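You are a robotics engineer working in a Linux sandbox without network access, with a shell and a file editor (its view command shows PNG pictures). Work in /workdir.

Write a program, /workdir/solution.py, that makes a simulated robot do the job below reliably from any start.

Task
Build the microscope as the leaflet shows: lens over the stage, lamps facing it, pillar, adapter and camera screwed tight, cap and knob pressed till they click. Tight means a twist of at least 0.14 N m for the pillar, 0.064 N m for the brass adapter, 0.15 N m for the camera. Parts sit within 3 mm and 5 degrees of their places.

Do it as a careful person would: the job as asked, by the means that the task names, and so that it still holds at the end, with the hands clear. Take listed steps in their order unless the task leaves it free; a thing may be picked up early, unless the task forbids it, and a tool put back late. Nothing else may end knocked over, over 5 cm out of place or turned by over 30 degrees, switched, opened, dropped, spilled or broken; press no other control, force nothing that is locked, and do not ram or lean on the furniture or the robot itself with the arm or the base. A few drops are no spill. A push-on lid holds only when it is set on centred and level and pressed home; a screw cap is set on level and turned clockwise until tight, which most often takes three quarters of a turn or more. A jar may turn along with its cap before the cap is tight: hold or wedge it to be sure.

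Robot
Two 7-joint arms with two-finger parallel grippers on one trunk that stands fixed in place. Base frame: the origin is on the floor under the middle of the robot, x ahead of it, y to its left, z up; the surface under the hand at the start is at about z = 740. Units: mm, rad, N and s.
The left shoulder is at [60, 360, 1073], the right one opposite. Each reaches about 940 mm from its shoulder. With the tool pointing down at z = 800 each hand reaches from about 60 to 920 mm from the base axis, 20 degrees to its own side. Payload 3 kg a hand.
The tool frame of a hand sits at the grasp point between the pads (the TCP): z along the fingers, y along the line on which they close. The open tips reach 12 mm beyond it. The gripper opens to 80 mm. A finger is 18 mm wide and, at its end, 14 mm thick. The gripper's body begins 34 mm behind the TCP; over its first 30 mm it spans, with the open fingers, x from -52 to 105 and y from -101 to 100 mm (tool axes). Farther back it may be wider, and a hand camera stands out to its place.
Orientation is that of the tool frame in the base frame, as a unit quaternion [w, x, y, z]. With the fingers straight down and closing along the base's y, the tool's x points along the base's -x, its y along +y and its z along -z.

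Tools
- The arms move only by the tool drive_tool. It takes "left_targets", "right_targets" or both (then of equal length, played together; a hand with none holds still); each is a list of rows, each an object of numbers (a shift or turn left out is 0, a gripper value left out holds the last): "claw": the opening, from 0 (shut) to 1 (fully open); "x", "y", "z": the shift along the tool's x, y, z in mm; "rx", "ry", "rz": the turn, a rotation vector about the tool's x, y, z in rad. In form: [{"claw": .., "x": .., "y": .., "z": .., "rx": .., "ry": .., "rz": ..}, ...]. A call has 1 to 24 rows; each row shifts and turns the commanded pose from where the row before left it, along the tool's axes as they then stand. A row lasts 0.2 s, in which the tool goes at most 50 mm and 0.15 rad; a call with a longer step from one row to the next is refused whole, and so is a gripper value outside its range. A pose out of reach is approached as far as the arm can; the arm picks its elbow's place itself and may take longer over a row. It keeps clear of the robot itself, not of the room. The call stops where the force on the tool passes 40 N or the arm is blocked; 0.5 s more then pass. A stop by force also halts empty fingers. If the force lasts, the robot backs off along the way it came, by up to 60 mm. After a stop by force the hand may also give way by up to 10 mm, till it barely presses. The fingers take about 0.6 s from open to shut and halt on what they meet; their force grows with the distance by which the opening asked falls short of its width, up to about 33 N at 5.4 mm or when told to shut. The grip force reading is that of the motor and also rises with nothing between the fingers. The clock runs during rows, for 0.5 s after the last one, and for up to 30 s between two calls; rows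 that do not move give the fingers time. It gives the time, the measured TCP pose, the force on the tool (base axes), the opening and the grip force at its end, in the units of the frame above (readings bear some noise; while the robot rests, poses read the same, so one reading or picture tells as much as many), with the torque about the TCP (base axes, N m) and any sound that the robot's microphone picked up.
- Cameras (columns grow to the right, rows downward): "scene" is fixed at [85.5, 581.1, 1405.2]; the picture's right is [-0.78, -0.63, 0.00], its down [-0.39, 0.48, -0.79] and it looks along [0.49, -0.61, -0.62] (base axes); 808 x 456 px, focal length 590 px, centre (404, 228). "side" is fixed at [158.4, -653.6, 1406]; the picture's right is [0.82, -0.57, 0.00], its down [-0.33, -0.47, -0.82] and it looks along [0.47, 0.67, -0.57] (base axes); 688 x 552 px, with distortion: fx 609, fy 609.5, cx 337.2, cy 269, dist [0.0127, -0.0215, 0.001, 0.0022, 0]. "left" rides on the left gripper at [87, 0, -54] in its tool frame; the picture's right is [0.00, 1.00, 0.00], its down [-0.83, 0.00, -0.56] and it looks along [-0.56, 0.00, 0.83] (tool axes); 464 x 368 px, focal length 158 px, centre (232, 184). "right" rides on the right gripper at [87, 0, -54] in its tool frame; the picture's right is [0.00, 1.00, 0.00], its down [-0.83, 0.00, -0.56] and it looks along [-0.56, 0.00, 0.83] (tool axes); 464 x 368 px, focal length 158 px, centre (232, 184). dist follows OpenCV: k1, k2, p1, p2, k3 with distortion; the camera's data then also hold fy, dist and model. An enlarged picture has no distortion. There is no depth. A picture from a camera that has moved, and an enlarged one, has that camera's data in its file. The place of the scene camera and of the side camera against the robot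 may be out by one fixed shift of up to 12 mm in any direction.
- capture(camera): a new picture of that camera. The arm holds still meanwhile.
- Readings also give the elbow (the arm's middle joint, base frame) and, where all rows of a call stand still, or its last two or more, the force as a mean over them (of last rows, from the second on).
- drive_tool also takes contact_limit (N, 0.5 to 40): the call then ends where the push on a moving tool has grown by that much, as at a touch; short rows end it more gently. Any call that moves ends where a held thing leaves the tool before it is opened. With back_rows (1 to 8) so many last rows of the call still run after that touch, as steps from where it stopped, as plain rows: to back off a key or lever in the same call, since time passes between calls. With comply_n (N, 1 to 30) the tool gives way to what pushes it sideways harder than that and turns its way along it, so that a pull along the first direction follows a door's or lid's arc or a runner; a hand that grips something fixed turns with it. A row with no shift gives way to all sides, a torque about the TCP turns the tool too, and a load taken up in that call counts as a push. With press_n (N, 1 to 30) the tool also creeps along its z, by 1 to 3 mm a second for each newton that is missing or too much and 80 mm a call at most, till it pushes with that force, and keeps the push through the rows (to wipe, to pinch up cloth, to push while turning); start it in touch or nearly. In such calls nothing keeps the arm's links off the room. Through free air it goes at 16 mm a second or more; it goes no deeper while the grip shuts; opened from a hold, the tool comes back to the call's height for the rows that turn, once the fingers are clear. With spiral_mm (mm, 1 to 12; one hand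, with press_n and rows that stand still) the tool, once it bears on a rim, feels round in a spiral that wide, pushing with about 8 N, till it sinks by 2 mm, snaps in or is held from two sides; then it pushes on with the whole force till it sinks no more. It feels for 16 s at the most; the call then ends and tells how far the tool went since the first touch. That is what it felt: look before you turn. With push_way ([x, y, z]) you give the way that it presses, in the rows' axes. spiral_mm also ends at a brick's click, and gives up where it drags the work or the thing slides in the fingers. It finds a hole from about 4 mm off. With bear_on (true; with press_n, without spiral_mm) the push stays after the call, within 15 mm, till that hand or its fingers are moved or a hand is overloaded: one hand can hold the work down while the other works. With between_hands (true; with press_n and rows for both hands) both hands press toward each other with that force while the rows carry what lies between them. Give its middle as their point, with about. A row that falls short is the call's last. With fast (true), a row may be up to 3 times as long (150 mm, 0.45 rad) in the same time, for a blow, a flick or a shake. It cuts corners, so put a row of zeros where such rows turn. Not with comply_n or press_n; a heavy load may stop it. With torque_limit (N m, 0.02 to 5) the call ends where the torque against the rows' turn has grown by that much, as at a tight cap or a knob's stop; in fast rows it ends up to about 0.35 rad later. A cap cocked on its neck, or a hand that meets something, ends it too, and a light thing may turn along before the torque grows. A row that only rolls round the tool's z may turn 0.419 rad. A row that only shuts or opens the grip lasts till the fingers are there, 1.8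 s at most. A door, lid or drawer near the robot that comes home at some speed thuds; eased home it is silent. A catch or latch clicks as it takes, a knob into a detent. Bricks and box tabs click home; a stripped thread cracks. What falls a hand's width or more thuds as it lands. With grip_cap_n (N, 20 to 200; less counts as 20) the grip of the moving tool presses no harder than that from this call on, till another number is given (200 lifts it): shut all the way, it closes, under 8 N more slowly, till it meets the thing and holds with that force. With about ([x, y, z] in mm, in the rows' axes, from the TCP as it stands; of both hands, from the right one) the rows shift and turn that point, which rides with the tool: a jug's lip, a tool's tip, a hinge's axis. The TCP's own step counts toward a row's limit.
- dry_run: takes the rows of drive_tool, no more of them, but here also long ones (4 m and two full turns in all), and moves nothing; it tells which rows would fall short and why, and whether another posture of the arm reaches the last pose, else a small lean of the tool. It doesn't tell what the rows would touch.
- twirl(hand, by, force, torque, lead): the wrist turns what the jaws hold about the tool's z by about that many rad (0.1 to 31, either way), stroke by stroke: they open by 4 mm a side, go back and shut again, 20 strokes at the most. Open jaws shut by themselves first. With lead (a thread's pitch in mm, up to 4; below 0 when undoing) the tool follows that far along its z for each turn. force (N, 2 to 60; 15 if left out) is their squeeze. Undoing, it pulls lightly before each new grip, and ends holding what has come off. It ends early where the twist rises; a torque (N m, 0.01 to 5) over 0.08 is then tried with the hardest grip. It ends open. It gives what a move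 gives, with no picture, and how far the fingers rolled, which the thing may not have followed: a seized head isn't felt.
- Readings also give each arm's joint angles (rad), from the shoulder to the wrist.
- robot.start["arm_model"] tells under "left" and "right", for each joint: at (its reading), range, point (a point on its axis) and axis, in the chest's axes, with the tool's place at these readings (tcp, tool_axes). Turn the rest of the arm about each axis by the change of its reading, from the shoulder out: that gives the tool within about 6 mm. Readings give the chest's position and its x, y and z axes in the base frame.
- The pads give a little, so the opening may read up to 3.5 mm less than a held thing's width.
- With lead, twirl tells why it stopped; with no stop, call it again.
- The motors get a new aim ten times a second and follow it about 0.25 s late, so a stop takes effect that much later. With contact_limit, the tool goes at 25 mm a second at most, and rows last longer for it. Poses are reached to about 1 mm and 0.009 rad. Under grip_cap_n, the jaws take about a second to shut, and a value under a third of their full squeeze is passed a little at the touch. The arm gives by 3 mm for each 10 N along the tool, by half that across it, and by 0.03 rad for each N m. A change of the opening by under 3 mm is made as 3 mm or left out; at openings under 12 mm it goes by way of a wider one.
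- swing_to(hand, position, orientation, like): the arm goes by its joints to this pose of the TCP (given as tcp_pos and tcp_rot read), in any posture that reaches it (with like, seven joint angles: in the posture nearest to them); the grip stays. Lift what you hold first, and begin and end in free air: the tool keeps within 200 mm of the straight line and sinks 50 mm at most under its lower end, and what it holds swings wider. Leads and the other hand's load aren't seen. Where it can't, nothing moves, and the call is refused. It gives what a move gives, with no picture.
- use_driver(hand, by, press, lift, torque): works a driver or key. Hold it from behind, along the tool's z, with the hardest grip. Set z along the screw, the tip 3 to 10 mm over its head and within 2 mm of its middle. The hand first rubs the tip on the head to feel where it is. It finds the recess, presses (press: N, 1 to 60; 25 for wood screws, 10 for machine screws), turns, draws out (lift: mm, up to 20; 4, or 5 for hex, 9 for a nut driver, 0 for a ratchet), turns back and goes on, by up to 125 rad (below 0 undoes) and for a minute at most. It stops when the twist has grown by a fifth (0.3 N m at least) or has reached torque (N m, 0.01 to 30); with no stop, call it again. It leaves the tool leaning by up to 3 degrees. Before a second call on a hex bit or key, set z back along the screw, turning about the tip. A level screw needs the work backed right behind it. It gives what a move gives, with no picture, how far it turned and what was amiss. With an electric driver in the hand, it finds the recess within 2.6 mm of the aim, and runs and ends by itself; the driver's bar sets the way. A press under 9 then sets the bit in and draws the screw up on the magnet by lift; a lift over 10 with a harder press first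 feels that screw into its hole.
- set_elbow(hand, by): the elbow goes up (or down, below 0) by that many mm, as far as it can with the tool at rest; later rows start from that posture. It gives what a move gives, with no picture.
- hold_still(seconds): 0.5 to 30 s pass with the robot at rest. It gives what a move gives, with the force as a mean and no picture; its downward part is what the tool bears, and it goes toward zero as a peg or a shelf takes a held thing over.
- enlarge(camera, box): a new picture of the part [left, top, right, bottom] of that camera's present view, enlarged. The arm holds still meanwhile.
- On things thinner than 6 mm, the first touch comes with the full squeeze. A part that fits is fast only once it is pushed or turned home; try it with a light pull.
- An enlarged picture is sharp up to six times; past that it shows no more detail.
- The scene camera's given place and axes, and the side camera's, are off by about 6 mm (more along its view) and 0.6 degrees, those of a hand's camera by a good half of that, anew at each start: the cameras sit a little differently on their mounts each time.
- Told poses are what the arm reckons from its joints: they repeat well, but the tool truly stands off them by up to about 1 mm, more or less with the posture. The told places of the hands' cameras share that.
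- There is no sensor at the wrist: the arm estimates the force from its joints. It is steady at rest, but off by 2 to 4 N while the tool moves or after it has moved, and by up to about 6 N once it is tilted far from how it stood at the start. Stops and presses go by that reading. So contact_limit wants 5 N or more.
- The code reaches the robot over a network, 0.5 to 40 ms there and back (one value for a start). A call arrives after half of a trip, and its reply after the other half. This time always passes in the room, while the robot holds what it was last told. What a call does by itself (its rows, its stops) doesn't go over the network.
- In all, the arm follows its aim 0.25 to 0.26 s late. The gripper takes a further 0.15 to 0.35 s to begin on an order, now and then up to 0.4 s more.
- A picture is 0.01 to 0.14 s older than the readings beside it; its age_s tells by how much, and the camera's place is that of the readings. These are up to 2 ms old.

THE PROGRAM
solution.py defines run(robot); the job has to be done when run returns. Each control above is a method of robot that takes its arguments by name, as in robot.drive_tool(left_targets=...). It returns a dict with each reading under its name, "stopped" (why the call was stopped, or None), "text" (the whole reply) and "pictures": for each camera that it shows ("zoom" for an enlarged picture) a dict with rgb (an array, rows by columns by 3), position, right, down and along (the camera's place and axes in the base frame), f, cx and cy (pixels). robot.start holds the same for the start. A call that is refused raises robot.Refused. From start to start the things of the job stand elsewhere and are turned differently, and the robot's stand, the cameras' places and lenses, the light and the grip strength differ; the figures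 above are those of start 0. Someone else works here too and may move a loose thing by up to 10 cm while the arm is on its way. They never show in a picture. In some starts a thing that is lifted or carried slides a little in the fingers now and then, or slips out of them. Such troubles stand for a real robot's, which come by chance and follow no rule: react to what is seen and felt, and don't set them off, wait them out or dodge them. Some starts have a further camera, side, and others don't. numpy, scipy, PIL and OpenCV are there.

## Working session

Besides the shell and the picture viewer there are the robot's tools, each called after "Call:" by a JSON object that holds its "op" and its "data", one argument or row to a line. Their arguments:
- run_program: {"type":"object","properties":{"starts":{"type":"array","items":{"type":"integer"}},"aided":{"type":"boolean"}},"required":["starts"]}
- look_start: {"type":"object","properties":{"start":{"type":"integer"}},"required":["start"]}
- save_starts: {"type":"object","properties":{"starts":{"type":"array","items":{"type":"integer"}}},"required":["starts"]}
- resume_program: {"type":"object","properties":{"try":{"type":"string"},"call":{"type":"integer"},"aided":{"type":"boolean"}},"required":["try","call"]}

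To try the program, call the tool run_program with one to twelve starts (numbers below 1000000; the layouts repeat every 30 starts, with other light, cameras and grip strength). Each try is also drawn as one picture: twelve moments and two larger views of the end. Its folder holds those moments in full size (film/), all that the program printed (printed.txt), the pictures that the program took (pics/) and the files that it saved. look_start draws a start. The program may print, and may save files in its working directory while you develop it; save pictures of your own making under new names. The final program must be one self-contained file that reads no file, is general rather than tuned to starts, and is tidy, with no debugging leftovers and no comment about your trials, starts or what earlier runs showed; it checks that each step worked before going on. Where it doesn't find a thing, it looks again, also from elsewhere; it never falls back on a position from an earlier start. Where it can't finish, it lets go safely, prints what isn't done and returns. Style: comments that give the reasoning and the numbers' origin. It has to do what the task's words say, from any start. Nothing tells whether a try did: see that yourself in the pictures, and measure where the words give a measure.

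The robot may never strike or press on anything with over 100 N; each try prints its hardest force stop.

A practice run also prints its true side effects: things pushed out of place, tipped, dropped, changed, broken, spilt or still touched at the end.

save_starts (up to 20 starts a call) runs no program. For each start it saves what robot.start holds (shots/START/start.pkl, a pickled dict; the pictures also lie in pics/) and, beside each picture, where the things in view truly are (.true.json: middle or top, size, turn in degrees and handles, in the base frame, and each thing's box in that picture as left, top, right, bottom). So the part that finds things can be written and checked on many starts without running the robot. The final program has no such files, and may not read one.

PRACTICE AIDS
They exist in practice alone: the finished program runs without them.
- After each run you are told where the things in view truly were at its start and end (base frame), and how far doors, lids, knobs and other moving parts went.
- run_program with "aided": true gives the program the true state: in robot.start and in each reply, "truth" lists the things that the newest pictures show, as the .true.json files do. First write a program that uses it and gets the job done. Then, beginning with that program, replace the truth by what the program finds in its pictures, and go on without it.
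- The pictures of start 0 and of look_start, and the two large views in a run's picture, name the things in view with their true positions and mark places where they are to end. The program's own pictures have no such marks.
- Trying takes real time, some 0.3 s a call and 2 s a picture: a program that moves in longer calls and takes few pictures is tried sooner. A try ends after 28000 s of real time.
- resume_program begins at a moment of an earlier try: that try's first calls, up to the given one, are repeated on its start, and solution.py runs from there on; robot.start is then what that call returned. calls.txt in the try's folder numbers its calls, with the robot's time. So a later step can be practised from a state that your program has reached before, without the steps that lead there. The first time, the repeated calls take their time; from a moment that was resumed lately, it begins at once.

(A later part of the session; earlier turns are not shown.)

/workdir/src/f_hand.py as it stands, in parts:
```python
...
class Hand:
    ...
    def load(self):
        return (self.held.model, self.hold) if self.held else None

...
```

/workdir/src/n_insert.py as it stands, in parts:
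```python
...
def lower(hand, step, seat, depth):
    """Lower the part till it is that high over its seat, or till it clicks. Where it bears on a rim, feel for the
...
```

```bash
cd /workdir && cat src/m_fetch.py src/n_insert.py src/o_run.py; cat dev/wrap.py
```

```text
# ----------------------------------------------------------------------------
# Getting a part into a grip from which it can be built in
# ----------------------------------------------------------------------------

def pick_up(bench, part, dock):
    dock.hand.other.park()
    take(bench, part, dock)
    lift(dock.hand)
    check_hold(bench, dock.hand)
    return dock.hand


def with_either_hand(bench, part, way):
    """The first plan that the way gives for a hand, the nearer hand first."""
    return next(filter(None, map(way, nearer_hands(bench.rig, part.middle))), None)


def any_pick_up(bench, part):
    return with_either_hand(bench, part, lambda hand: next(pick_ups(hand, part, part.pose, steepest=60 * DEG), None))


def in_the_way(bench, part):
    """The loose neighbours without any one of which the part could be picked up."""
    for other in sorted(bench.scenery(but=bench.fixed + [part]), key=lambda p: np.linalg.norm(p.middle - part.middle)):
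        if np.linalg.norm(other.middle - part.middle) < 200:
            other.astray = True
            freed, other.astray = any_pick_up(bench, part), False
            if freed:
                yield other


def make_room(bench, part):
    """Lift the part to a freer place; else a neighbour; else drag it. Gives whether there was a way."""
    if dock := any_pick_up(bench, part):
        lay_aside(bench, pick_up(bench, part, dock))
        return True
    for neighbour in in_the_way(bench, part):
        locate(bench, neighbour)
        if dock := any_pick_up(bench, neighbour):
            lay_aside(bench, pick_up(bench, neighbour, dock), clear_of=part)
            return True
    if plan := find_drag(bench, part):
        drag(bench, part, *plan)
    return bool(plan)


def clear_behind_foot(bench):
    """Move the parts that the pillar would shut in, the larger ones first while there is most room for them."""
    for part in sorted(bench.parts, key=lambda p: -p.model.radius):
        if part not in bench.fixed and part.model is not PILLAR and (part.pose is None or bench.behind_foot(part.middle)):
            locate(bench, part)
            if bench.behind_foot(part.middle) and make_room(bench, part):
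                locate(bench, part)


def fetch(bench, step):
    """Take the part with a grip from which it can be built in: at once if it lies well, else after standing it
    upright on the board, else by passing it to the other hand, if need be after making room for one of these.
    Gives the hand that has it."""
    part, model = step.part, step.part.model

    @functools.lru_cache(maxsize=None)
    def builds(hand, grip):
        return grip.builds and any(find_dock(hand, part, at, grip) for at, _, _ in step.places(grip)
                                   if (at @ grip.tool)[2, 2] < -math.cos(STEEPEST))

    def at_once(hand, at):
        return next(pick_ups(hand, part, at, functools.partial(builds, hand)), None)

    def by_standing(hand):
        spots = (spot for spot in free_spots(bench, part)[:40] if at_once(hand, spot) or at_once(hand.other, spot))
        picks = pick_ups(hand, part, part.pose, lambda grip: abs(grip.tilt) <= 60)
        picks = list({dock.grip: dock for dock in list(itertools.islice(picks, 8))[::-1]}.values())[::-1]
        for spot in itertools.islice(spots, 8 if picks else 0):
            for dock in picks:
                if next(docks(hand, part, [(at, dock.grip, 0) for at, _ in spun(model, spot)]), None):
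                    return dock, spun(model, spot)

    @functools.lru_cache(maxsize=None)
    def partners(hand, tilt, grip):
        """The best grips for the other hand to take over with, tilted that far at most."""
        if grip.width == LENGTHWISE.get(model):
            return []
        spins = [pose(rotation=turn(Z * yaw * DEG)) for yaw in (range(0, 360, 90) if step.free else [0])]
        owns = sorted((g for g in grips(model) if g.builds and abs(g.tilt) <= tilt), key=lambda g: g.cost + abs(g.tilt) / 60)
        found = ((spin, own) for own in owns for spin in spins
                 if fits_beside(grip, Grip(spin @ own.tool, own.width)) and builds(hand.other, own))
        return list(itertools.islice(found, 3))

    def by_passing(tilt, hand):
        picks = pick_ups(hand, part, part.pose, functools.partial(partners, hand, tilt), steepest=35 * DEG)
        for dock in itertools.islice(picks, 5):
            for spin, own in partners(hand, tilt, dock.grip):
                if meeting := find_meeting(bench, hand, part, dock.grip, Grip(spin @ own.tool, own.width)):
                    meeting[1].at, meeting[1].grip = meeting[1].at @ spin, own
                    return dock, meeting

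    first = functools.partial(with_either_hand, bench, part)
    for _ in range(6):
        if dock := first(lambda hand: at_once(hand, part.pose)):
            return pick_up(bench, part, dock)
        if model is not LAMP and (plan := first(by_standing)):  # a lamp would have to balance on its plug
            put_down(pick_up(bench, part, plan[0]), plan[1])
        elif plan := first(functools.partial(by_passing, 0)) or first(functools.partial(by_passing, 90)):
            hand = pick_up(bench, part, plan[0])
            hand_over(bench, *plan[1])
            return hand.other
        elif not make_room(bench, part):
            break
        locate(bench, part)
    raise no_way(bench, part)


def no_way(bench, part):
    """With nothing else left, the ways that have failed get another chance."""
    for hand in bench.rig.hands:
        hand.mishaps.clear()
    return Trouble(f"there is no way to take the {part.name}")


def regrip(bench, step):
    """Take a part that is on its mate already, to press or turn it home."""
    for hand in nearer_hands(bench.rig, step.part.middle):
        for dock in pick_ups(hand, step.part, step.part.pose, lambda grip: grip.builds, lift=False):
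            hand.other.park()
            take(bench, step.part, dock)
            return hand
    raise no_way(bench, step.part)
# ----------------------------------------------------------------------------
# Putting a part in, pressing it and screwing it tight
# ----------------------------------------------------------------------------

HOVER = 14.0  # how far over its mate a part is held while both are measured
GIVE = 0.4    # mm by which arm, pads and microscope give for each newton of push
SHORT = 20 * DEG  # a stroke that ends sooner has met the twist at once


def insert(bench, hand, step):
    """Line the held part up over its mate by sight, and lower it by feel.

    The focus arm pivots in the pads under less than 3 N at its collar, so it can't feel for the pillar; new tries aim
    a little to either side instead. Its collar goes first, by most of its play: friction then frees it, while the
    other way round it would lock."""
    part = step.part
    for aside in (0, 0, 1, -1, 0):
        over = pose((step.entry + HOVER) * Z)
        if part.model is FOCUS_ARM:
            over = over @ pose(aside * Y, turn(Y * 1.5 * DEG))
        dock = carry(hand, step.places(hand.dock.grip))
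        if check_hold(bench, hand):
            continue
        depth = step.thread[0] if step.thread else (inverse(step.seat) @ dock.at)[2, 3]
        hand.move(step.seat_near(dock.at) @ over @ inverse(hand.hold))
        if step.thread:  # begin with a long stroke, so that the thread has caught before the fingers open
            hand.follow(arc(hand, part.pose, stroke_ends(hand, dock.at)[1]))
        for _ in range(3):
            if slid := check_hold(bench, hand):
                break
            bench.refit(step.mate, [snap(hand, apply(step.seat, circle(8) * 15 + step.entry * Z), 35)])
            seat = step.seat_near(part.pose)
            error, _ = pose_gap(part.pose, seat @ over)
            hand.move(seat @ over @ inverse(hand.hold))
            if error < 3:
                break
        if not slid and lower(hand, step, seat, depth):
            return
        hand.back_off()
    raise Trouble(f"the {part.name} does not go in")


def lower(hand, step, seat, depth):
    """Lower the part till it is that high over its seat, or till it clicks. Where it bears on a rim, feel for the
    hole. Gives whether it got there."""
    axis, clicks = seat[:3, 2], hand.rig.clicks

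    def there():
        step.fast |= bool(step.click) and hand.rig.clicks > clicks
        off = (inverse(seat) @ step.part.pose)[:3, 3]
        return step.fast if step.click else -3 < off[2] - depth < 2 and math.hypot(off[0], off[1]) < 5

    for force in (step.click or TOUCH) + np.array([0, 5, 0]):
        # Aim a little too deep, so that the touch ends the move, unless the fingers would meet something there.
        drop = (inverse(seat) @ hand.aim @ hand.hold)[2, 3] - depth + (0 if step.part.model in SLIDES else 2.5)
        hand.move(shifted(hand.aim, -axis * drop), step=4, contact_limit=TOUCH)
        if there() or step.part.model is FOCUS_ARM:
            break
        if not hand.drive([{}] * 3, hand.pose, press_n=float(force), spiral_mm=4,
                          push_way=(-axis @ hand.aim[:3, :3]).tolist()):
            # With no stop the robot goes on aiming as deep as it pressed.
            hand.move(shifted(hand.aim, axis * GIVE * force), linger=2)
            hand.aim = hand.pose
        if there():
            break
    return there()


def arc(hand, frame, angle, advance=0.0):
    """The tool's path as it turns about a frame's z (anticlockwise) and sinks along it."""
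    count = max(1, math.ceil(abs(angle) / ROW_TURN))
    return [frame @ pose(-Z * advance * share, turn(Z * angle * share)) @ inverse(frame) @ hand.aim
            for share in np.arange(1, count + 1) / count]


def turning_opening(hand):
    """The camera's corners need the full opening to pass between the fingers."""
    return hand.dock.grip.width + 10 if hand.held.model.round else FULL_OPENING


def stroke_ends(hand, at):
    """How far the hand is to turn about the part's axis, clockwise (below 0) and back. On the focus arm the pads
    have to open and shut more across the arm than along it, or they would send it swinging."""
    things, grip, model, ends = hand.rig.known(but=[hand.held]), hand.dock.grip, hand.held.model, []
    facing = wrap(heading((at @ grip.tool)[:3, 1]) - math.pi / 2, math.pi) if model in RIDERS else 0
    for way in (-1, 1):
        span = (45 if model in RIDERS else 90) * DEG - way * facing
        angles, q = way * np.linspace(0, max(span, 0), 10), hand.posture
        tools = [at @ pose(rotation=turn(Z * angle)) @ grip.tool for angle in angles]
        room = np.minimum(*[hand.room(tools, things, width) for width in (turning_opening(hand), grip.width)])
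        ends.append(0.0)
        for angle, tool, gap in zip(angles, tools, room):
            q = hand.arm.follow(q, [tool]) if gap > 3 else None
            if q is None or hand.arm_room(q, things)[0] < 5 or not hand.arm.low[6] + 0.1 < q[0, 6] < hand.arm.high[6] - 0.1:
                break
            q, ends[-1] = q[0], angle
    return ends


def push(hand, axis, force):
    """Press along the axis by position. Press_n would leave the robot's aim at a depth that it doesn't tell."""
    hand.move(hand.aim, linger=2)
    unloaded = hand.read("mean force") @ axis
    for _ in range(4):
        missing = force - (hand.read("mean force") @ axis - unloaded)
        if missing < 3:
            break
        hand.move(shifted(hand.aim, -axis * GIVE * min(missing, 18)), linger=3)


def screw(hand, step):
    """Turn the part on, stroke by stroke. The torque reading is rough, so the part counts as tight only when strokes
    stop at once against the twist several times in a row; more times if that comes earlier than its height let on."""
    part, grip, opening = step.part, hand.dock.grip, turning_opening(hand)
    length, turns, force, twist = step.thread
    frame = step.seat_near(part.pose)
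    axis, pitch = frame[:3, 2], length / turns / (2 * math.pi)
    needed = np.clip((part.pose - frame)[:3, 3] @ axis, 0, length) / pitch
    frame[:3, 3] = part.pose[:3, 3]
    low, high = stroke_ends(hand, frame)
    if high - low < 2 * SHORT:
        raise Trouble(f"there is no room to turn the {part.name}")
    held, yaw, turned, stops = inverse(frame) @ hand.pose, 0.0, 0.0, 0
    while stops < (3 if turned > needed - math.pi else 6):
        if turned > (turns + 3) * 2 * math.pi:
            raise Trouble(f"the {part.name} does not come tight")
        if yaw - low < SHORT:
            back = high - yaw if part.model.round else math.pi / 2  # the pads need the camera's faces
            hand.release(opening)
            hand.follow(arc(hand, frame, back))
            yaw, held = yaw + back, grip.tool
            hand.move(frame @ pose(-pitch * min(turned, needed) * Z, turn(Z * yaw)) @ held)
            hand.shut_on(grip.width)
            hand.held, hand.hold = part, inverse(held)
            if not -4.5 < hand.width - grip.width < 3:
                raise Trouble(f"the fingers missed the {part.name}")
        stop = None
        with contextlib.suppress(Bump):  # the push and the jolt of a stroke may add up to the robot's limit
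            if stops or turned > needed - 1.0:
                push(hand, axis, force)
            else:
                hand.move(shifted(hand.aim, -axis * GIVE * 5))
            stop = hand.follow(arc(hand, frame, low - yaw, pitch * (yaw - low)), torque_limit=twist)
        now = inverse(frame) @ hand.pose @ inverse(held)
        done = wrap(yaw - heading(now[:3, 0]) - 2) + 2
        if stop is not None:
            stops = stops + 1 if stop and done < SHORT else int(bool(stop))
        yaw, turned = yaw - done, turned + max(done, 0.1)
        # A push bends the arm aside by some millimetres, and the focus arm swings along: back onto the axis.
        hand.move(frame @ pose(now[2, 3] * Z, turn(Z * yaw)) @ held, linger=1)
    step.fast = True
# ----------------------------------------------------------------------------
# The job
# ----------------------------------------------------------------------------

TRIES = 7


def swing_of(bench):
    """The focus arm, and the angle about the pillar by which its ring is off the stage."""
    arm = next(part for part in bench.parts if part.model is FOCUS_ARM)
    ring = apply(inverse(bench.foot.pose) @ arm.pose, (-PILLAR_X, 0, RING_TOP))
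    return arm, math.atan2(-ring[1], PILLAR_X - ring[0])


def carry_riders(bench, part, motion):
    for rider in {*bench.fixed, part}:
        if rider.model in RIDERS and not any(hand.held is rider for hand in bench.rig.hands):
            rider.pose = motion @ rider.pose


def centre_lens(bench, hand):
    """Swing the focus arm over the stage by the part that is still in the fingers. The lens turns easily in its ring,
    so the pads are first brought square to the arm, to cage it as they open."""
    part, (arm, angle) = hand.held, swing_of(bench)
    if part is not arm:
        hand.follow(arc(hand, part.pose, -wrap(heading(hand.pose[:3, 1]) - heading(arm.pose[:3, 1]), math.pi)))
    if abs(angle) * PILLAR_X > 1:
        before = hand.pose
        hand.move(pose(arm.pose[:3, 3], turn(-angle * Z)) @ shifted(before, -arm.pose[:3, 3]), step=2, linger=2)
        carry_riders(bench, part, hand.pose @ inverse(before))


def measure_swing(bench, hand, part):
    """Find how far the focus arm has swung while it was worked on; the lamps stop it at about ten degrees."""
    arm, _ = swing_of(bench)
    views, foot_views = close_ups(hand, arm, also=bench.foot)
    bench.refit(bench.foot, foot_views)
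    before = arm.pose
    guesses = [before @ pose(rotation=turn(Z * angle * DEG)) for angle in range(-15, 16, 3)]
    share = bench.best_fit(arm, guesses, views, (1.5, 1.5, 1, 0.015, 0.015, 0.02))
    motion, arm.pose = arm.pose @ inverse(before), before
    if share > SURE:
        carry_riders(bench, part, motion)


def inspect(bench, hand, step):
    """Look at the part on its mate from two sides. The task allows 3 mm and 5 degrees."""
    part, model = step.part, step.part.model
    if model in RIDERS:
        measure_swing(bench, hand, part)
    views, mate_views = close_ups(hand, part, also=step.mate)
    bench.refit(step.mate, mate_views)
    share = bench.best_fit(part, [part.pose, step.seat_near(part.pose)], views,
                           np.repeat([2, min(0.05, 2 / model.radius)], 3))
    aside, above, angle = step.misfit()
    print(f"{part.name}: {aside:.1f} mm aside, {above:.1f} mm above, {angle / DEG:.1f} degrees off its seat ({share:.2f})")
    if share < SURE or aside > 2.5 or abs(above) > 2.5 or angle > 4.5 * DEG:
        raise Trouble(f"the {part.name} is not in its place")
    if model in RIDERS and abs(swing_of(bench)[1]) * PILLAR_X > (1.8 if model is CAMERA else 5):
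        raise Trouble("the lens is not over the stage")
    if model.round:  # its yaw doesn't show, so it takes its seat's; only the lens has play enough to lean
        lean = shortest_turn(step.seat[:3, 2], part.pose[:3, 2]) if model is LENS else np.eye(3)
        part.pose = pose(part.middle, lean @ step.seat[:3, :3]) @ pose(-model.middle)


def build_in(bench, step):
    part = step.part
    locate(bench, part)
    part.likely = [step.seat]
    again = step.engaged()
    if again:
        hand = regrip(bench, step)
    else:
        step.fast, hand = False, fetch(bench, step)
        insert(bench, hand, step)
    try:
        if step.thread and not step.fast:
            screw(hand, step)
        elif again and not step.fast and not lower(hand, step, step.seat_near(part.pose), 0):
            raise Trouble(f"the {part.name} does not go home")
        if part.model in RIDERS:
            centre_lens(bench, hand)
    finally:
        let_go(hand)
    if part.model in SLIDES:
        part.pose = step.seat_near(part.pose)
    inspect(bench, hand, step)
    part.margin = 1.0
    bench.fixed.append(part)
    for either in bench.rig.hands:
        either.mishaps.clear()


def free_hands(bench, steps):
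    """After trouble: leave a part that is on its mate there, and put any other down."""
    for hand, step in itertools.product(bench.rig.hands, steps):
        if hand.held is step.part:
            if step.mate in bench.fixed and step.engaged():
                let_go(hand)
            else:
                lay_aside(bench, hand)


def persist(bench, steps, work):
    """Try the work, with empty hands, till it goes without trouble. Gives whether it did."""
    for attempt in range(TRIES):
        try:
            free_hands(bench, steps)
            work(attempt)
            return True
        except Trouble as trouble:
            print(f"Trouble: {trouble}.")
    return False


def run(robot):
    bench = Bench(Rig(robot))
    if not persist(bench, [], lambda attempt: explore(bench, attempt)):
        print("Not done: the kit was not found, and nothing was built.")
        return
    steps = leaflet_steps(bench)
    for step in steps:
        if step.part.model is PILLAR:
            persist(bench, steps, lambda _: clear_behind_foot(bench))
        if not persist(bench, steps, lambda _: build_in(bench, step)):
            break
    persist(bench, steps, lambda _: [hand.park() for hand in bench.rig.hands])
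    left = [step.part.name for step in steps if step.part not in bench.fixed]
    print(f"Not done: {', '.join(left)}." if left else "The microscope is built.")
"""development wrapper: logs and records a run of the program in src"""
import sys; sys.path.insert(0,'/workdir/dev')
exec(open('/workdir/dev/load.py').read())
from rec import Rec
import traceback
_run=run; G=globals(); S={}
def desc(k): t=k.at@k.grip.tool; return '%s tilt%d z%.0f lean%.0f yaw%.0f o%.0f c%.1f'%(k.hand.side[0],k.grip.tilt,k.grip.tool[2,3],np.degrees(angle_between(t[:3,2],-Z)),np.degrees(heading(t[:3,1]))-90,k.opening-k.grip.width,k.cost)
def show(a):
    if isinstance(a,Dock): return desc(a)
    if isinstance(a,Step): a=a.part
    if isinstance(a,Thing): return a.name+(' None' if a.pose is None else ' %s t%.0f'%(a.middle.round(1),np.degrees(angle_between(a.pose[:3,2],Z))))
    if isinstance(a,Hand): return a.side[0]
    if isinstance(a,(bool,int,float,np.bool_,np.floating)): return '%.2f'%a
    return ''
def traced(name,after=False):
    f=G[name]
    def g(*a,**k):
        if not after: S['R'].log(name,*filter(None,map(show,a)))
        r=f(*a,**k)
        if after: S['R'].log(name,*filter(None,map(show,a)),'->',show(r))
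        return r
    G[name]=g
for n in 'take put_down hand_over insert screw regrip search lay_aside centre_lens drag make_room'.split():
    if n in G: traced(n)
for n in 'locate lower'.split(): traced(n,True)
def delta(a,b,m):
    return '%s %s'%((apply(b,m.middle)-apply(a,m.middle)).round(1),np.degrees(turn_vector(b[:3,:3]@a[:3,:3].T)).round(1))
def moved(name,pick):
    f=G[name]
    def g(*a,**k):
        t=pick(a); p=t.pose; r=f(*a,**k); S['R'].log('   ~',name,t.name,delta(p,t.pose,t.model),'%.2f'%S.get('share',0)); return r
    G[name]=g
_fit=fit_edges
def fit_edges(*a,**k):
    r=_fit(*a,**k); S['share']=r[0]; return r
moved('glance',lambda a:a[2]); moved('check_hold',lambda a:a[1].held)
_refit=Bench.refit
def refit(B,t,v):
    p=t.pose; _refit(B,t,v); S['R'].log('   ~ refit',t.name,delta(p,t.pose,t.model),'%.2f'%S.get('share',0))
Bench.refit=refit
_order=Hand._order
def order(s,control,aim,**k):
    try: return _order(s,control,aim,**k)
    finally:
        st=s.rig.reading.get('stopped'); heard=re.search(r'heard:[^\n|]*',s.rig.reading.get('text',''))
        if st or heard or 'press_n' in k: S['R'].log('   !',s.side[0],s.pose[:3,3].round(1),'F',s.read('wrist_force').round(),'w%.1f'%s.width,(st or '')[:70],heard.group(0) if heard else '')
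Hand._order=order
_build=build_in
def build_in(bench,step):
    S['bench']=bench
    pickle.dump(state(bench),open('state_%04d.pkl'%S['R'].n,'wb')); S['R'].log('=====',step.part.name,'cpu%.0f'%(time.process_time()-S['R'].cpu)); _build(bench,step)
def state(B):
    return dict(things=[(t.name,t.pose,t.margin,t.astray,t in B.fixed) for t in B.fixed[:4]+B.parts],hands=[(h.mount,h.cast,h.lens,{k:v for k,v in h.wide.items()}) for h in B.rig.hands],arm=B.rig.reading['arm_model'],order=[B.parts.index(s.part) for s in S['steps']])
def restore(B,st):
    for t,(n,p,m,a,f) in zip(B.fixed[:4]+B.parts,st['things']):
        t.pose,t.margin,t.astray=p,m,a
        if f and t not in B.fixed: B.fixed.append(t)
    for h,(m,c,l,w) in zip(B.rig.hands,st['hands']): h.mount,h.cast,h.lens,h.wide=m,c,l,w
_steps=leaflet_steps
def leaflet_steps(B):
    S['steps']=_steps(B); return list(S['steps'])
def run(robot):
    R=S['R']=Rec(robot); G['print']=R.log
    try: _run(R)
    except Exception: R.log(traceback.format_exc())
    R.log('end cpu%.0f'%(time.process_time()-R.cpu))
```

```bash
cd /workdir && cat dev/cl.py dev/strokes.py dev/rec.py dev/st.py dev/tl.sh dev/ed.py; python3 - <<'E'
import json,glob
f=sorted(glob.glob('shots/5/*.true.json')+glob.glob('shots/5/pics/*.true.json'))[0]
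d=json.load(open(f))
for t in (d if isinstance(d,list) else d.get('things',d)):
    if 'arm' in str(t)[:60].lower(): print(t)
E
```

```text
"""python3 dev/cl.py RUN first last : the calls in brief"""
import sys,glob,re; sys.path.insert(0,'/workdir/dev')
from rec import *
from scipy.spatial.transform import Rotation as R_
d=glob.glob('/workdir/runs/*'+sys.argv[1])[-1]; n=0; np.set_printoptions(precision=1,suppress=True,linewidth=200)
for name,a,r in calls(d)[1:]:
    if 'refused' in r: continue
    n+=1
    if int(sys.argv[2])<=n<=int(sys.argv[3]) and name not in('enlarge',):
        s=a.get('hand') or ('right' if 'right_targets' in a else 'left'); rows=a.get(s+'_targets',[])
        tot={k:round(sum(x.get(k,0) for x in rows),2) for k in('x','y','z','rz','claw')}; tot={k:v for k,v in tot.items() if abs(v)>.04}
        m=R_.from_quat(np.roll(r[s+'_tcp_rot'],-1)).as_matrix()
        print(n,name[:5],s[0],len(rows),' '.join('%s%g'%kv for kv in tot.items()),*['%s=%s'%(k[:5],v) for k,v in a.items() if k in('contact_limit','torque_limit','press_n')],'|',np.array(r[s+'_tcp_pos']),'yaw%.0f'%np.degrees(np.arctan2(m[1,1],m[0,1])),'ax',np.degrees(m[:2,2]),'F',np.array(r.get(s+'_mean force',r[s+'_wrist_force'])).round(),'T%.2f'%r[s+'_wrist_torque'][2],'w%.1f'%r[s+'_width'],(r['stopped'] or '')[11:14],(r['stopped'] or '').split(':')[-1][:32])
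"""python3 dev/strokes.py RUN : per screw call the strokes: angle done, P if pushed, * torque stop, ! force stop"""
import sys,glob,re; sys.path.insert(0,'/workdir/dev')
from rec import *
from scipy.spatial.transform import Rotation as Ro
for d in sorted(glob.glob('/workdir/runs/'+sys.argv[1]+'*')):
    C=[c for c in calls(d)[1:] if 'refused' not in c[2]]; L=open(d+'/log.txt').read().split('\n')
    for i,l in enumerate(L):
        m=re.match(r'\[(\d+) .*\] screw (.) (\w+)',l)
        if not m or (len(sys.argv)>2 and m[3] not in sys.argv[2:]): continue
        s={'l':'left','r':'right'}[m[2]]; n=int(m[1])
        e=next((int(x[1:].split()[0]) for x in L[i+1:] if re.search('centre_lens|refit|Trouble',x)),len(C)); out=[]; tot=0
        for k in range(n,e):
            name,a,r=C[k]
            if 'torque_limit' in a:
                p=next(c[2] for c in C[k-1::-1] if s+'_tcp_rot' in c[2]); R=[Ro.from_quat(np.roll(x[s+'_tcp_rot'],-1)) for x in (p,r)]
                ang=np.degrees((R[0].inv()*R[1]).as_rotvec()[2]); tot+=ang; st=r['stopped'] or ''
                out.append('%s%.0f%s'%('P' if p[s+'_wrist_force'][2]>17 else '',ang,'*' if 'torque' in st else '!' if st else ''))
        print(d[-3:].strip('t'),m[2],m[3][:4],'%.1f'%(tot/360),' '.join(out))
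"""recording proxy and replay (development only)"""
import pickle,cv2,numpy as np,time
class Rec:
    def __init__(s,robot,quiet=False):
        s.r=robot; s.start=robot.start; s.Refused=robot.Refused; s.f=open('calls.pkl','wb'); s.n=0; s.put('start',{},robot.start); s.logf=open('log.txt','w'); s.t=0; s.cpu=time.process_time()
    def put(s,name,args,rep):
        r=dict(rep)
        if 'pictures' in r:
            keep=r['pictures'] if name in('enlarge','capture','start') else {}
            r['pictures']={k:{**v,'rgb':cv2.imencode('.png',v['rgb'])[1]} for k,v in keep.items()}
        pickle.dump((name,args,r),s.f); s.f.flush()
    def log(s,*a): print('[%d t%.0f]'%(s.n,s.t),*a,file=s.logf,flush=True)
    def __getattr__(s,name):
        def f(**k):
            try: rep=getattr(s.r,name)(**k)
            except s.Refused as x:
                s.put(name,k,{'refused':str(x)}); s.log('REFUSED',name,str(x)[:200]); raise
            s.n+=1; s.t=rep.get('time',s.t); s.put(name,k,rep); return rep
        return f
def calls(d):
    out=[]
    with open(d+'/calls.pkl','rb') as f:
        while True:
            try: c=pickle.load(f)
            except EOFError: break
            out.append(c)
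    return out
def pics(r):
    for p in r.get('pictures',{}).values():
        if p['rgb'].ndim<3: p['rgb']=cv2.imdecode(p['rgb'],1)
    return r
class Fake:
    class Refused(Exception): pass
    def __init__(s,start): s.start=pics(start)
"""offline: rebuild a bench from a saved state.  rig,B,steps=load_state('030_start32',k)"""
import sys; sys.path.insert(0,'/workdir/dev'); exec(open('/workdir/dev/load.py').read())
from rec import *
from mont import mont
import collections
def desc(k): t=k.at@k.grip.tool; return '%s tilt%d z%.0f lean%.0f yaw%.0f o%.0f c%.1f'%(k.hand.side[0],k.grip.tilt,k.grip.tool[2,3],np.degrees(angle_between(t[:3,2],-Z)),np.degrees(heading(t[:3,1]))-90,k.opening-k.grip.width,k.cost)
def load_state(run,k=-1):
    d=glob.glob('/workdir/runs/'+run)[0]; fs=sorted(glob.glob(d+'/state_*.pkl')); f=fs[k] if abs(k)<50 else [x for x in fs if int(x[-8:-4])<=k][-1]; st=pickle.load(open(f,'rb'))
    with open(d+'/calls.pkl','rb') as h: rig=Rig(Fake(pickle.load(h)[2]))
    B=Bench(rig)
    for t,(n,p,m,a,fx) in zip(B.fixed[:4]+B.parts,st['things']):
        t.pose,t.margin,t.astray=p,m,a
        if fx and t not in B.fixed: B.fixed.append(t)
    for h,(m,c,l,w) in zip(rig.hands,st['hands']): h.mount,h.cast=m,c
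    steps=leaflet_steps(B)
    for s,i in zip(steps,st['order']): s.part=B.parts[i]
    return rig,B,steps
def views(run,rig,lo,hi):
    C=[c for c in calls(glob.glob('/workdir/runs/'+run)[0])[1:] if 'refused' not in c[2]]; out=[]
    for n,(name,a,r) in enumerate(C[:hi],1):
        rig.reading.update(r)
        if n>=lo and name in('enlarge','capture'):
            v=View(list(pics(r)['pictures'].values())[0],rig.hands[a['camera']=='right']); v.n=n; out.append(v)
    return out
def overlay(v,things,scenery=(),gamma=0.7,col=(255,0,255),im=None):
    if im is None: im=np.ascontiguousarray((255*(v.rgb/255.)**gamma).astype('u1'))
    for t in things:
        for q in v.project(v.edges_near(t,list(scenery),1)[0])[0]: cv2.circle(im,(int(q[0]*16),int(q[1]*16)),12,col,-1,cv2.LINE_AA,4)
    return im
def why(hand,part,at,grip,lift=True):
    tool=at@grip.tool; things=hand.rig.known(but=[part]); o=min(80,grip.width+8)
    for tag,w in(('room',o),('shut',grip.width)):
        r={t.name:hand.room([tool],[t],w)[0] for t in things}; n=min(r,key=r.get)
        if r[n]<LEAST_ROOM: return '%s %s %.1f'%(tag,n.replace(' ','_'),r[n])
    qs=hand.arm.solve([tool])[0]
    if not qs: return 'ik'
    r={t.name:hand.arm_room(qs[:1],[t])[0] for t in things}; n=min(r,key=r.get)
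    if r[n]<0: return 'arm %s %.0f'%(n,r[n])
    wp=things+[Thing('',part.model,at)]
    if not(hand.way_out(tool,qs[0],-tool[:3,2],wp,o) or hand.way_out(tool,qs[0],Z,wp,o)): return 'empty'
    if not hand.way_out(tool,qs[0],Z,things,grip.width,(part.model,inverse(grip.tool))): return 'loaded'
    return 'ok'
def whys(hand,part,sel=lambda g:True):
    return dict(collections.Counter(' '.join(why(hand,part,t,g).split()[:2]) for t in twins(part.model,part.pose) for g in grips(part.model) if sel(g) and (t@g.tool)[2,2]<-math.cos(STEEPEST)))
# troubles of a run: sh dev/tl.sh 030
for d in /workdir/runs/$1*; do echo "## ${d##*_}: $(grep -c 'off its seat' $d/log.txt) seats; $(tail -2 $d/log.txt | sed 's/\[[^]]*\] //' | tr '\n' ' ' | cut -c1-110)"; grep 'Trouble\|REFUSED\|Error\|passed its\|thud\|crack\|search\|put_down\|shove' $d/log.txt | sed -e 's/stopped in row [0-9]* ([a-z]* hand): //' -e 's/Trouble: //' -e 's/ t[0-9]*\]/]/' | cut -c1-${2:-100}; done
def sub(f,a,b):
    f='/workdir/src/'+f; import glob; f=glob.glob(f+'*')[0]; s=open(f).read(); assert s.count(a)==1,(f,s.count(a),a); open(f,'w').write(s.replace(a,b))
def cut(f,a,b,new):
    "replace from a up to (not including) b; b None = end"
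    import glob; f=glob.glob('/workdir/src/'+f+'*')[0]; s=open(f).read(); assert s.count(a)==1,(f,s.count(a),a); i=s.index(a); j=len(s) if b is None else s.index(b,i+1); open(f,'w').write(s[:i]+new+s[j:])
{'name': 'focus arm', 'centre': [479.0, 300.0, 765.0], 'size': [56.0, 139.0, 34.0], 'yaw': -90.0, 'tilt': 0, 'foot_top_z': [748.0, 782.0], 'box': [208, 40, 242, 133]}
```

```bash
cd /workdir && grep -n "=====\|screw\|Trouble\|centre" runs/033_start97/log.txt | tail -22; grep -n "=====" runs/033_start91/log.txt | tail -9
```

```text
126:[680 t962] centre_lens l
130:[701 t985] ===== cap cpu100
144:[746 t1047] ===== lens cpu104
159:[803 t1128] centre_lens r
163:[826 t1155] ===== adapter cpu117
180:[881 t1230] screw r adapter [629.2 -14.8 884.2] t2
189:[1008 t1418] centre_lens r
193:[1031 t1447] ===== camera cpu132
204:[1059 t1480] screw r camera [629.  -15.8 919.8] t2
207:[1177 t1682] Trouble: the camera slipped out of the right hand.
208:[1177 t1682] ===== camera cpu137
212:[1301 t1830] Trouble: the camera was not found.
213:[1301 t1830] ===== camera cpu145
217:[1463 t2014] Trouble: the camera was not found.
218:[1463 t2014] ===== camera cpu154
222:[1625 t2193] Trouble: the camera was not found.
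223:[1625 t2193] ===== camera cpu162
227:[1787 t2378] Trouble: the camera was not found.
228:[1787 t2378] ===== camera cpu170
232:[1949 t2561] Trouble: the camera was not found.
233:[1949 t2561] ===== camera cpu179
237:[2111 t2746] Trouble: the camera was not found.
71:[347 t461] ===== pillar cpu61
88:[545 t767] ===== sleeve cpu64
100:[591 t832] ===== focus arm cpu69
109:[618 t869] ===== focus arm cpu74
118:[645 t903] ===== focus arm cpu79
127:[672 t938] ===== focus arm cpu84
136:[699 t973] ===== focus arm cpu89
145:[726 t1009] ===== focus arm cpu94
154:[753 t1045] ===== focus arm cpu100
```

```bash
cd /workdir && python3 dev/cl.py 033_start97 1056 1177 | grep -v "claw\|hold_" | cut -c1-130 | sed 's/drive r //' | head -100
```

```text
1058 1 x-0.37 y0.39 z-0.57 | [628.2 -15.2 950.1] yaw135 ax [ 3.2 -0.6] F [-1.  1. -2.] T-0.15 w43.6  
1059 6 x0.44 y0.13 z20.49 conta=8.0 | [627.9 -15.3 933.3] yaw135 ax [ 3.1 -0.6] F [ 2.  0. -2.] T0.03 w43.6 row  the force
1060 1 z2 | [628.3 -15.4 933.1] yaw135 ax [ 2.8 -0.6] F [1. 1. 3.] T0.07 w43.6  
1061 12 x0.07 y-0.15 z0.17 rz1.58 torqu=0.22 | [628.3 -14.3 932.9] yaw45 ax [ 2.6 -1.6] F [1. 1. 4.] T-0.12 w43.6  
1062 2 x0.33 y0.68 z-1.78 | [628.5 -14.5 933. ] yaw45 ax [ 2.4 -1.7] F [-0.  1.  1.] T-0.22 w43.6  
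1066 12 x1 y-0.49 rz-1.57 | [627.5 -14.6 932.1] yaw135 ax [ 3.2 -0.5] F [1. 1. 0.] T-0.12 w79.9  
1067 1 x-0.29 y-0.66 z-0.71 | [628.1 -14.5 933.5] yaw135 ax [ 2.1 -1.1] F [-1.  1.  1.] T-0.01 w79.9  
1069 1 z2 | [627.6 -14.6 933.4] yaw135 ax [ 1.8 -1.1] F [-0.  1.  2.] T0.05 w44.6  
1070 12 z0.17 rz1.57 torqu=0.22 | [628.1 -14.1 933.7] yaw45 ax [ 2.2 -0.7] F [-0.  1.  4.] T0.08 w43.9  
1071 2 z-2.26 | [628.2 -15.  933.8] yaw45 ax [ 2.1 -0.7] F [1. 2. 1.] T0.01 w43.9  
1075 12 rz-1.57 | [628.6 -15.4 933.9] yaw135 ax [ 1.9 -0.9] F [1. 2. 1.] T-0.11 w79.9  
1076 1 z0.26 | [628.5 -15.5 933.9] yaw135 ax [ 1.9 -1. ] F [1. 2. 0.] T-0.12 w79.9  
1078 1 z2 | [628.  -15.1 933.8] yaw136 ax [ 1.9 -0.8] F [-1.  0.  3.] T-0.07 w43.9  
1079 12 z0.17 rz1.58 torqu=0.22 | [628.1 -13.9 934.1] yaw45 ax [ 1.8 -0.8] F [-2.  3.  6.] T0.07 w43.9  
1080 2 z-2.83 | [628.3 -14.6 934.1] yaw45 ax [ 1.7 -1. ] F [-2.  2.  1.] T0.08 w43.9  
1084 12 rz-1.57 | [628.3 -15.  933.7] yaw135 ax [ 2.  -0.9] F [2. 2. 0.] T-0.11 w79.9  
1085 1 z0.83 | [628.3 -15.1 933.8] yaw135 ax [ 2.  -0.9] F [2. 2. 0.] T-0.10 w79.9  
1087 1 z2 | [628.3 -14.6 933.1] yaw135 ax [ 2.1 -1. ] F [0. 0. 4.] T-0.09 w43.9  
1088 12 z0.17 rz1.57 torqu=0.22 | [628.1 -13.3 933.5] yaw45 ax [ 1.7 -0.6] F [-1.  3.  3.] T-0.09 w43.9  
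1089 2 z-2.41 | [627.9 -14.6 933.5] yaw45 ax [ 1.8 -0.6] F [ 0.  1. -1.] T-0.05 w43.9  
1093 12 rz-1.57 | [627.6 -15.2 933.5] yaw135 ax [ 2.  -1.3] F [-1.  0. -0.] T-0.07 w79.9  
1094 1 z0.41 | [627.7 -15.1 933.8] yaw135 ax [ 2.  -1.3] F [-0. -1. -0.] T-0.05 w79.9  
1096 1 z2 | [628.4 -14.9 933.3] yaw135 ax [ 1.9 -1.2] F [ 1. -0.  3.] T-0.11 w44.9  
1097 12 z0.17 rz1.57 torqu=0.22 | [629.3 -14.2 933.7] yaw45 ax [ 2.2 -0.7] F [4. 4. 3.] T0.04 w44.2  
1098 2 z-2.72 | [629.5 -14.5 933.6] yaw45 ax [ 2.1 -0.7] F [2. 3. 0.] T0.02 w44.2  
1102 12 rz-1.57 | [627.9 -15.1 933.8] yaw135 ax [ 1.9 -1. ] F [ 2.  1. -1.] T-0.02 w79.9  
1103 1 z0.72 | [627.9 -15.  933.9] yaw135 ax [ 1.9 -1. ] F [ 2.  1. -1.] T-0.03 w79.9  
1105 1 z2 | [628.  -15.  933.6] yaw135 ax [ 1.9 -1. ] F [0. 0. 4.] T-0.12 w44.9  
1106 12 z0.17 rz1.57 torqu=0.22 | [628.7 -13.8 933.8] yaw59 ax [ 2.2 -0.6] F [-1.  1.  2.] T-0.12 w44.2 row  the torque gr
1107 2 x-0.76 y-1.59 | [628.8 -15.  934.2] yaw59 ax [ 2.  -0.7] F [ 2.  0. -2.] T-0.08 w44.2  
1111 12 rz-1.57 | [628.8 -15.6 933.9] yaw149 ax [ 1.8 -0.9] F [ 0.  0. -0.] T0.02 w79.9  
1112 1 z0.98 | [628.7 -15.7 932.7] yaw149 ax [ 1.8 -0.8] F [0. 1. 2.] T0.05 w79.9  
1114 3  | [628.3 -15.3 932.8] yaw149 ax [ 1.9 -0.9] F [ 1.  1. -0.] T-0.22 w43.9  
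1115 4 z7.2 | [628.3 -15.2 932.5] yaw149 ax [ 1.9 -0.9] F [-4. -1. 12.] T-0.21 w43.9  
1116 4 z5.78 | [628.5 -14.5 932.4] yaw149 ax [ 1.9 -0.9] F [-6. -2. 21.] T-0.20 w43.9  
1117 4 z2.22 | [628.6 -14.1 932.3] yaw149 ax [ 2.1 -0.7] F [-8. -2. 27.] T-0.19 w43.9  
1118 14 z0.19 rz1.82 torqu=0.22 | [627.3 -12.  932.5] yaw135 ax [ 1.6 -0.7] F [-2. -2.  4.] T-0.01 w43.9 row  the torque g
1119 2 x1.65 y-3.43 | [627.1 -13.8 932.8] yaw136 ax [ 1.8 -0.6] F [-5.  4.  3.] T0.15 w43.9  
1120 3  | [627.1 -14.1 932.8] yaw136 ax [ 1.8 -0.7] F [-5.  3.  3.] T0.14 w43.9  
1121 4 z7.2 | [626.9 -13.9 932.6] yaw136 ax [ 1.8 -0.7] F [-10.   1.  15.] T0.10 w43.9  
1122 4 z5.9 | [627.1 -13.6 932.5] yaw136 ax [ 1.9 -0.6] F [-13.  -0.  24.] T0.10 w43.9  
1123 4 z2.21 | [627.2 -12.7 932.2] yaw136 ax [ 2.1 -0.5] F [-15.  -1.  29.] T0.10 w43.6  
1124 12 z0.17 rz1.58 torqu=0.22 | [627.3 -10.9 932. ] yaw45 ax [ 2.6 -0.6] F [-11.   6.  26.] T0.00 w43.6  
1125 2 z-15.01 | [627.9 -15.2 932.4] yaw45 ax [ 2.3 -0.8] F [-2.  2.  0.] T-0.09 w43.6  
1129 12 rz-1.57 | [629.  -15.8 931.2] yaw136 ax [ 2.2 -1.2] F [ 2.  0. -2.] T-0.26 w79.9  
1130 1 z-0.52 | [629.  -15.7 932.1] yaw135 ax [ 2.2 -1.2] F [ 0.  1. -2.] T-0.20 w79.9  
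1132 1 z2 | [629.3 -16.  932.2] yaw135 ax [ 2. -1.] F [ 1. -0.  1.] T-0.09 w44.6  
1133 12 z0.17 rz1.58 torqu=0.22 | [629.6 -15.5 931.5] yaw45 ax [ 2.1 -0.5] F [2. 3. 1.] T0.11 w44.2  
1134 2 z-0.98 | [629.5 -15.8 931.4] yaw45 ax [ 2.2 -0.7] F [2. 2. 1.] T0.10 w44.2  
1138 12 rz-1.57 | [628.9 -16.5 930.5] yaw135 ax [ 2.1 -1.2] F [ 2. -0. -0.] T0.08 w79.9  
1139 1 z-1.02 | [629.1 -16.6 931.9] yaw135 ax [ 2.  -1.3] F [ 3.  2. -2.] T0.07 w79.9  
1141 1 z2 | [628.4 -15.9 931.9] yaw135 ax [ 2.2 -0.9] F [-2.  2.  4.] T0.11 w43.9  
1142 12 z0.17 rz1.57 torqu=0.22 | [628.2 -15.4 931.7] yaw45 ax [ 1.7 -1. ] F [-3.  2.  4.] T-0.08 w43.9  
1143 2 z-1.4 | [628.2 -16.1 931.8] yaw45 ax [ 1.7 -1. ] F [-1.  2. -1.] T-0.06 w43.9  
1147 12 rz-1.57 | [629.1 -16.6 931.3] yaw136 ax [ 2. -1.] F [ 1.  0. -0.] T-0.08 w79.9  
1148 1 z-0.6 | [629.  -16.5 931.4] yaw135 ax [ 2.1 -1. ] F [ 1.  0. -0.] T-0.07 w79.9  
1150 1 z2 | [628.2 -15.7 931.5] yaw135 ax [ 2.1 -1. ] F [ 0. -0.  3.] T0.00 w43.6  
1151 12 z0.17 rz1.57 torqu=0.22 | [628.2 -15.1 931.1] yaw45 ax [ 1.9 -0.9] F [-3.  2.  1.] T0.08 w43.6  
1152 2 z-0.97 | [628.2 -16.3 931.1] yaw45 ax [ 1.9 -0.9] F [-3.  3. -0.] T0.17 w43.6  
1156 12 rz-1.57 | [628.5 -15.7 930.5] yaw135 ax [ 2.2 -1.1] F [-1. -1. -1.] T0.06 w79.9  
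1157 1 z-1.03 | [628.8 -16.  931.8] yaw135 ax [ 2.2 -0.9] F [ 1. -0. -2.] T0.10 w79.9  
1159 1 z2 | [628.8 -16.1 931.7] yaw135 ax [ 2.4 -0.9] F [ 0. -1.  1.] T0.05 w43.9  
1160 12 z0.17 rz1.57 torqu=0.22 | [628.5 -15.3 931.5] yaw45 ax [ 1.9 -1. ] F [-0.  2.  1.] T-0.16 w43.9  
1161 2 z-1.52 | [628.7 -15.7 931.7] yaw45 ax [ 1.9 -1.2] F [-1.  2. -1.] T-0.06 w43.9  
1165 12 rz-1.57 | [628.8 -16.1 931.9] yaw135 ax [ 2. -1.] F [ 2.  2. -2.] T0.06 w79.9  
1166 1 z-0.48 | [628.7 -16.2 931.9] yaw135 ax [ 2. -1.] F [ 2.  1. -2.] T0.12 w79.9  
1168 1 z2 | [628.3 -15.7 932.1] yaw135 ax [ 2.  -0.9] F [-3.  0.  2.] T-0.07 w43.9  
1169 12 z0.17 rz1.57 torqu=0.22 | [628.8 -15.2 932.1] yaw45 ax [ 2.3 -0.7] F [-1.  2.  1.] T0.10 w43.9  
1170 2 z-2.28 | [629.2 -16.4 932.1] yaw45 ax [ 2.1 -0.9] F [-0.  1. -2.] T-0.01 w43.9  
1174 12 rz-1.57 | [628.3 -16.4 932. ] yaw135 ax [ 2.1 -1.4] F [ 0. -0. -0.] T0.04 w79.9  
1175 1 z0.28 | [628.6 -16.2 932.4] yaw135 ax [ 2.1 -1.4] F [-0. -0. -0.] T-0.14 w79.9  
1177 2 x0.51 y-0.34 z0.23 | [628.5 -16.2 931.7] yaw135 ax [ 1.8 -1. ] F [ 0.  1. -1.] T0.08 w0.0  
```

```bash
cd /workdir && sed -n 159,211p runs/033_start97/log.txt | cut -c1-150; ls runs/033_start97 runs/033_start97/film | head -40; python3 dev/cl.py 033_start97 1160 1177 | cut -c1-130 | sed 's/drive r //'
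```

```text
[803 t1128] centre_lens r
[817 t1143]    ~ refit foot [-0.4  0.2 -0.3] [ 0.  0. -0.] 0.79
[826 t1155]    ~ refit focus arm [0.4 0.  0.1] [ 0. -0.  0.] 0.74
[826 t1155] lens: 0.4 mm aside, 0.1 mm above, 0.7 degrees off its seat (0.76)
[826 t1155] ===== adapter cpu117
[834 t1164] locate adapter [ 807.7 -261.3  761.8] t18 -> 
[834 t1164] take adapter [ 807.7 -261.3  761.8] t18 r tilt15 z21 lean3 yaw1 o14 c0.0
[838 t1174]    ~ glance adapter [ 0.2 -0.   0.1] [ 0.1  0.1 -0. ] 0.90
[845 t1182]    ~ check_hold adapter [-0.2 -0.1 -0. ] [-0.  -0.4  0. ] 0.92
[845 t1182] put_down r
[848 t1188]    ! r [ 753.2 -267.5  769.5] F [0. 1. 1.] w33.0 stopped in row 6 (right hand): the force on the tool changed by as muc 
[859 t1201] locate adapter [ 753.7 -267.8  766. ] t0 -> 
[859 t1201] take adapter [ 753.7 -267.8  766. ] t0 r tilt0 z24 lean0 yaw0 o14 c0.0
[863 t1209]    ~ glance adapter [ 0.1 -0.  -0.1] [-0.   0.1  0. ] 0.87
[870 t1218]    ~ check_hold adapter [ 0.3 -0.2  0.3] [-0.  -0.   0.1] 0.90
[870 t1218] insert r adapter [ 753.6 -268.2  798.5] t1
[874 t1221]    ~ check_hold adapter [ 0.2 -0.6  0. ] [ 0.   0.2 -0. ] 0.89
[878 t1227]    ~ check_hold adapter [-0.8  0.1 -0.2] [ 0. -0.  0.] 0.89
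[879 t1227]    ~ refit lens [-0.2  0.4  0. ] [ 0. -0.  0.] 0.78
[881 t1230]    ! r [628.8 -14.7 889.6] F [-1. -0.  2.] w33.0 stopped in row 6 (right hand): the force on the tool changed by as muc 
[881 t1230] lower r adapter [629.2 -14.8 884.2] t2 2.00 -> 1.00
[881 t1230] screw r adapter [629.2 -14.8 884.2] t2
[883 t1232]    ! r [628.7 -14.  889.6] F [-0. -0.  1.] w33.0 stopped in row 4 (right hand): the torque grew by the amount asked; th 
[914 t1278]    ! r [629.1 -14.6 890.5] F [-0. -0.  2.] w33.3 stopped in row 4 (right hand): the force on the tool passed its limit  
[962 t1356]    ! r [629.4 -13.8 890. ] F [-0. -0.  1.] w33.0 stopped in row 4 (right hand): the torque grew by the amount asked; th 
[968 t1364]    ! r [629.7 -11.5 889.6] F [-2. -0.  2.] w33.0 stopped in row 8 (right hand): the torque grew by the amount asked; th 
[989 t1395]    ! r [629.8 -14.5 887.7] F [1. 0. 0.] w33.3 stopped in row 4 (right hand): the torque grew by the amount asked; th 
[995 t1403]    ! r [631.  -11.3 887. ] F [ 0. -2.  2.] w33.3 stopped in row 6 (right hand): the torque grew by the amount asked; th 
[1001 t1410]    ! r [631.4 -13.3 886.8] F [-1.  1.  4.] w33.3 stopped in row 2 (right hand): the torque grew by the amount asked; th 
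[1007 t1418]    ! r [632.  -11.1 886.4] F [-1. -1.  3.] w33.3 stopped in row 4 (right hand): the torque grew by the amount asked; th 
[1008 t1418] centre_lens r
[1023 t1438]    ~ refit foot [ 2.2 -0.1 -0.1] [ 0. -0. -0.] 0.82
[1031 t1447]    ~ refit lens [ 0.6 -0.3 -0.1] [0.1 0.1 0. ] 0.73
[1031 t1447] adapter: 0.3 mm aside, 0.4 mm above, 0.6 degrees off its seat (0.84)
[1031 t1447] ===== camera cpu132
[1037 t1455] locate camera [505.2 -98.2 769.9] t1 -> 
[1037 t1455] take camera [505.2 -98.2 769.9] t1 r tilt0 z37 lean1 yaw10 o14 c0.0
[1041 t1462]    ~ glance camera [-0.   0.   0.6] [ 0.1  0.1 -0.1] 0.85
[1048 t1470]    ~ check_hold camera [-0.1 -0.   0.5] [-0.   0.2  0. ] 0.77
[1048 t1470] insert r camera [505.3 -98.4 802.2] t1
[1052 t1474]    ~ check_hold camera [ 0.3 -0.2  0.9] [ 0.1  0.5 -0. ] 0.80
[1056 t1478]    ~ check_hold camera [-0.1 -0.5 -0.6] [-0.2  0.5  0.2] 0.78
[1057 t1478]    ~ refit adapter [-0.1 -0.2 -0. ] [ 0.  0. -0.] 0.84
[1059 t1480]    ! r [627.9 -15.3 933.3] F [ 2.  0. -2.] w43.6 stopped in row 6 (right hand): the force on the tool changed by as muc 
[1059 t1480] lower r camera [629.  -15.8 919.8] t2 2.00 -> 1.00
[1059 t1480] screw r camera [629.  -15.8 919.8] t2
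[1106 t1563]    ! r [628.7 -13.8 933.8] F [-1.  1.  2.] w44.2 stopped in row 11 (right hand): the torque grew by the amount asked; t 
[1118 t1580]    ! r [627.3 -12.  932.5] F [-2. -2.  4.] w43.9 stopped in row 3 (right hand): the torque grew by the amount asked; th 
[1177 t1682] Trouble: the camera slipped out of the right hand.
[1177 t1682] ===== camera cpu137
[1177 t1682] search camera [628.9 -16.4 917.7] t2
[1196 t1708] search camera [746.8   4.4 782.8] t83
[1247 t1768] search camera None
runs/033_start97:
calls.pkl
calls.txt
film
film.png
log.txt
pics
printed.txt
solution.py
state_0094.pkl
state_0134.pkl
state_0225.pkl
state_0312.pkl
state_0390.pkl
state_0604.pkl
state_0648.pkl
state_0701.pkl
state_0746.pkl
state_0826.pkl
state_1031.pkl
state_1177.pkl
state_1301.pkl
state_1463.pkl
state_1625.pkl
state_1787.pkl
state_1949.pkl

runs/033_start97/film:
00_0s.png
01_46s.png
02_146s.png
03_227s.png
04_451s.png
05_692s.png
06_953s.png
07_1177s.png
08_1607s.png
09_1978s.png
10_2561s.png
11_2752s.png
1160 12 z0.17 rz1.57 torqu=0.22 | [628.5 -15.3 931.5] yaw45 ax [ 1.9 -1. ] F [-0.  2.  1.] T-0.16 w43.9  
1161 2 z-1.52 | [628.7 -15.7 931.7] yaw45 ax [ 1.9 -1.2] F [-1.  2. -1.] T-0.06 w43.9  
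1162 3 claw1.65 | [628.7 -16.  931.8] yaw45 ax [ 2.  -0.9] F [-1. -0. -0.] T-0.26 w46.9  
1163 hold_ l 0  | [ 400.   499.4 1149.7] yaw90 ax [-0.1  0.1] F [-1. -0. -1.] T0.10 w70.0  
1164 1 claw1 | [628.7 -16.  931.7] yaw45 ax [ 1.8 -1. ] F [-1. -1.  0.] T-0.27 w79.9  
1165 12 rz-1.57 | [628.8 -16.1 931.9] yaw135 ax [ 2. -1.] F [ 2.  2. -2.] T0.06 w79.9  
1166 1 z-0.48 | [628.7 -16.2 931.9] yaw135 ax [ 2. -1.] F [ 2.  1. -2.] T0.12 w79.9  
1167 5 claw2.27 | [628.5 -15.6 932.3] yaw135 ax [ 1.9 -1.1] F [-0.  0. -1.] T-0.06 w43.9  
1168 1 z2 | [628.3 -15.7 932.1] yaw135 ax [ 2.  -0.9] F [-3.  0.  2.] T-0.07 w43.9  
1169 12 z0.17 rz1.57 torqu=0.22 | [628.8 -15.2 932.1] yaw45 ax [ 2.3 -0.7] F [-1.  2.  1.] T0.10 w43.9  
1170 2 z-2.28 | [629.2 -16.4 932.1] yaw45 ax [ 2.1 -0.9] F [-0.  1. -2.] T-0.01 w43.9  
1171 3 claw1.65 | [629.  -15.9 932.1] yaw45 ax [ 2.3 -0.7] F [-0.  1. -2.] T-0.01 w46.9  
1172 hold_ l 0  | [ 400.   499.4 1149.7] yaw90 ax [-0.1  0.1] F [-1.  0. -2.] T0.12 w70.0  
1173 1 claw1 | [629.3 -16.3 932.2] yaw45 ax [ 2.2 -0.9] F [-1. -0. -2.] T-0.07 w79.9  
1174 12 rz-1.57 | [628.3 -16.4 932. ] yaw135 ax [ 2.1 -1.4] F [ 0. -0. -0.] T0.04 w79.9  
1175 1 z0.28 | [628.6 -16.2 932.4] yaw135 ax [ 2.1 -1.4] F [-0. -0. -0.] T-0.14 w79.9  
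1176 5 claw2.27 | [628.5 -16.2 931.6] yaw135 ax [ 1.8 -1. ] F [-0. -0. -1.] T0.07 w0.0  
1177 2 x0.51 y-0.34 z0.23 | [628.5 -16.2 931.7] yaw135 ax [ 1.8 -1. ] F [ 0.  1. -1.] T0.08 w0.0  
```

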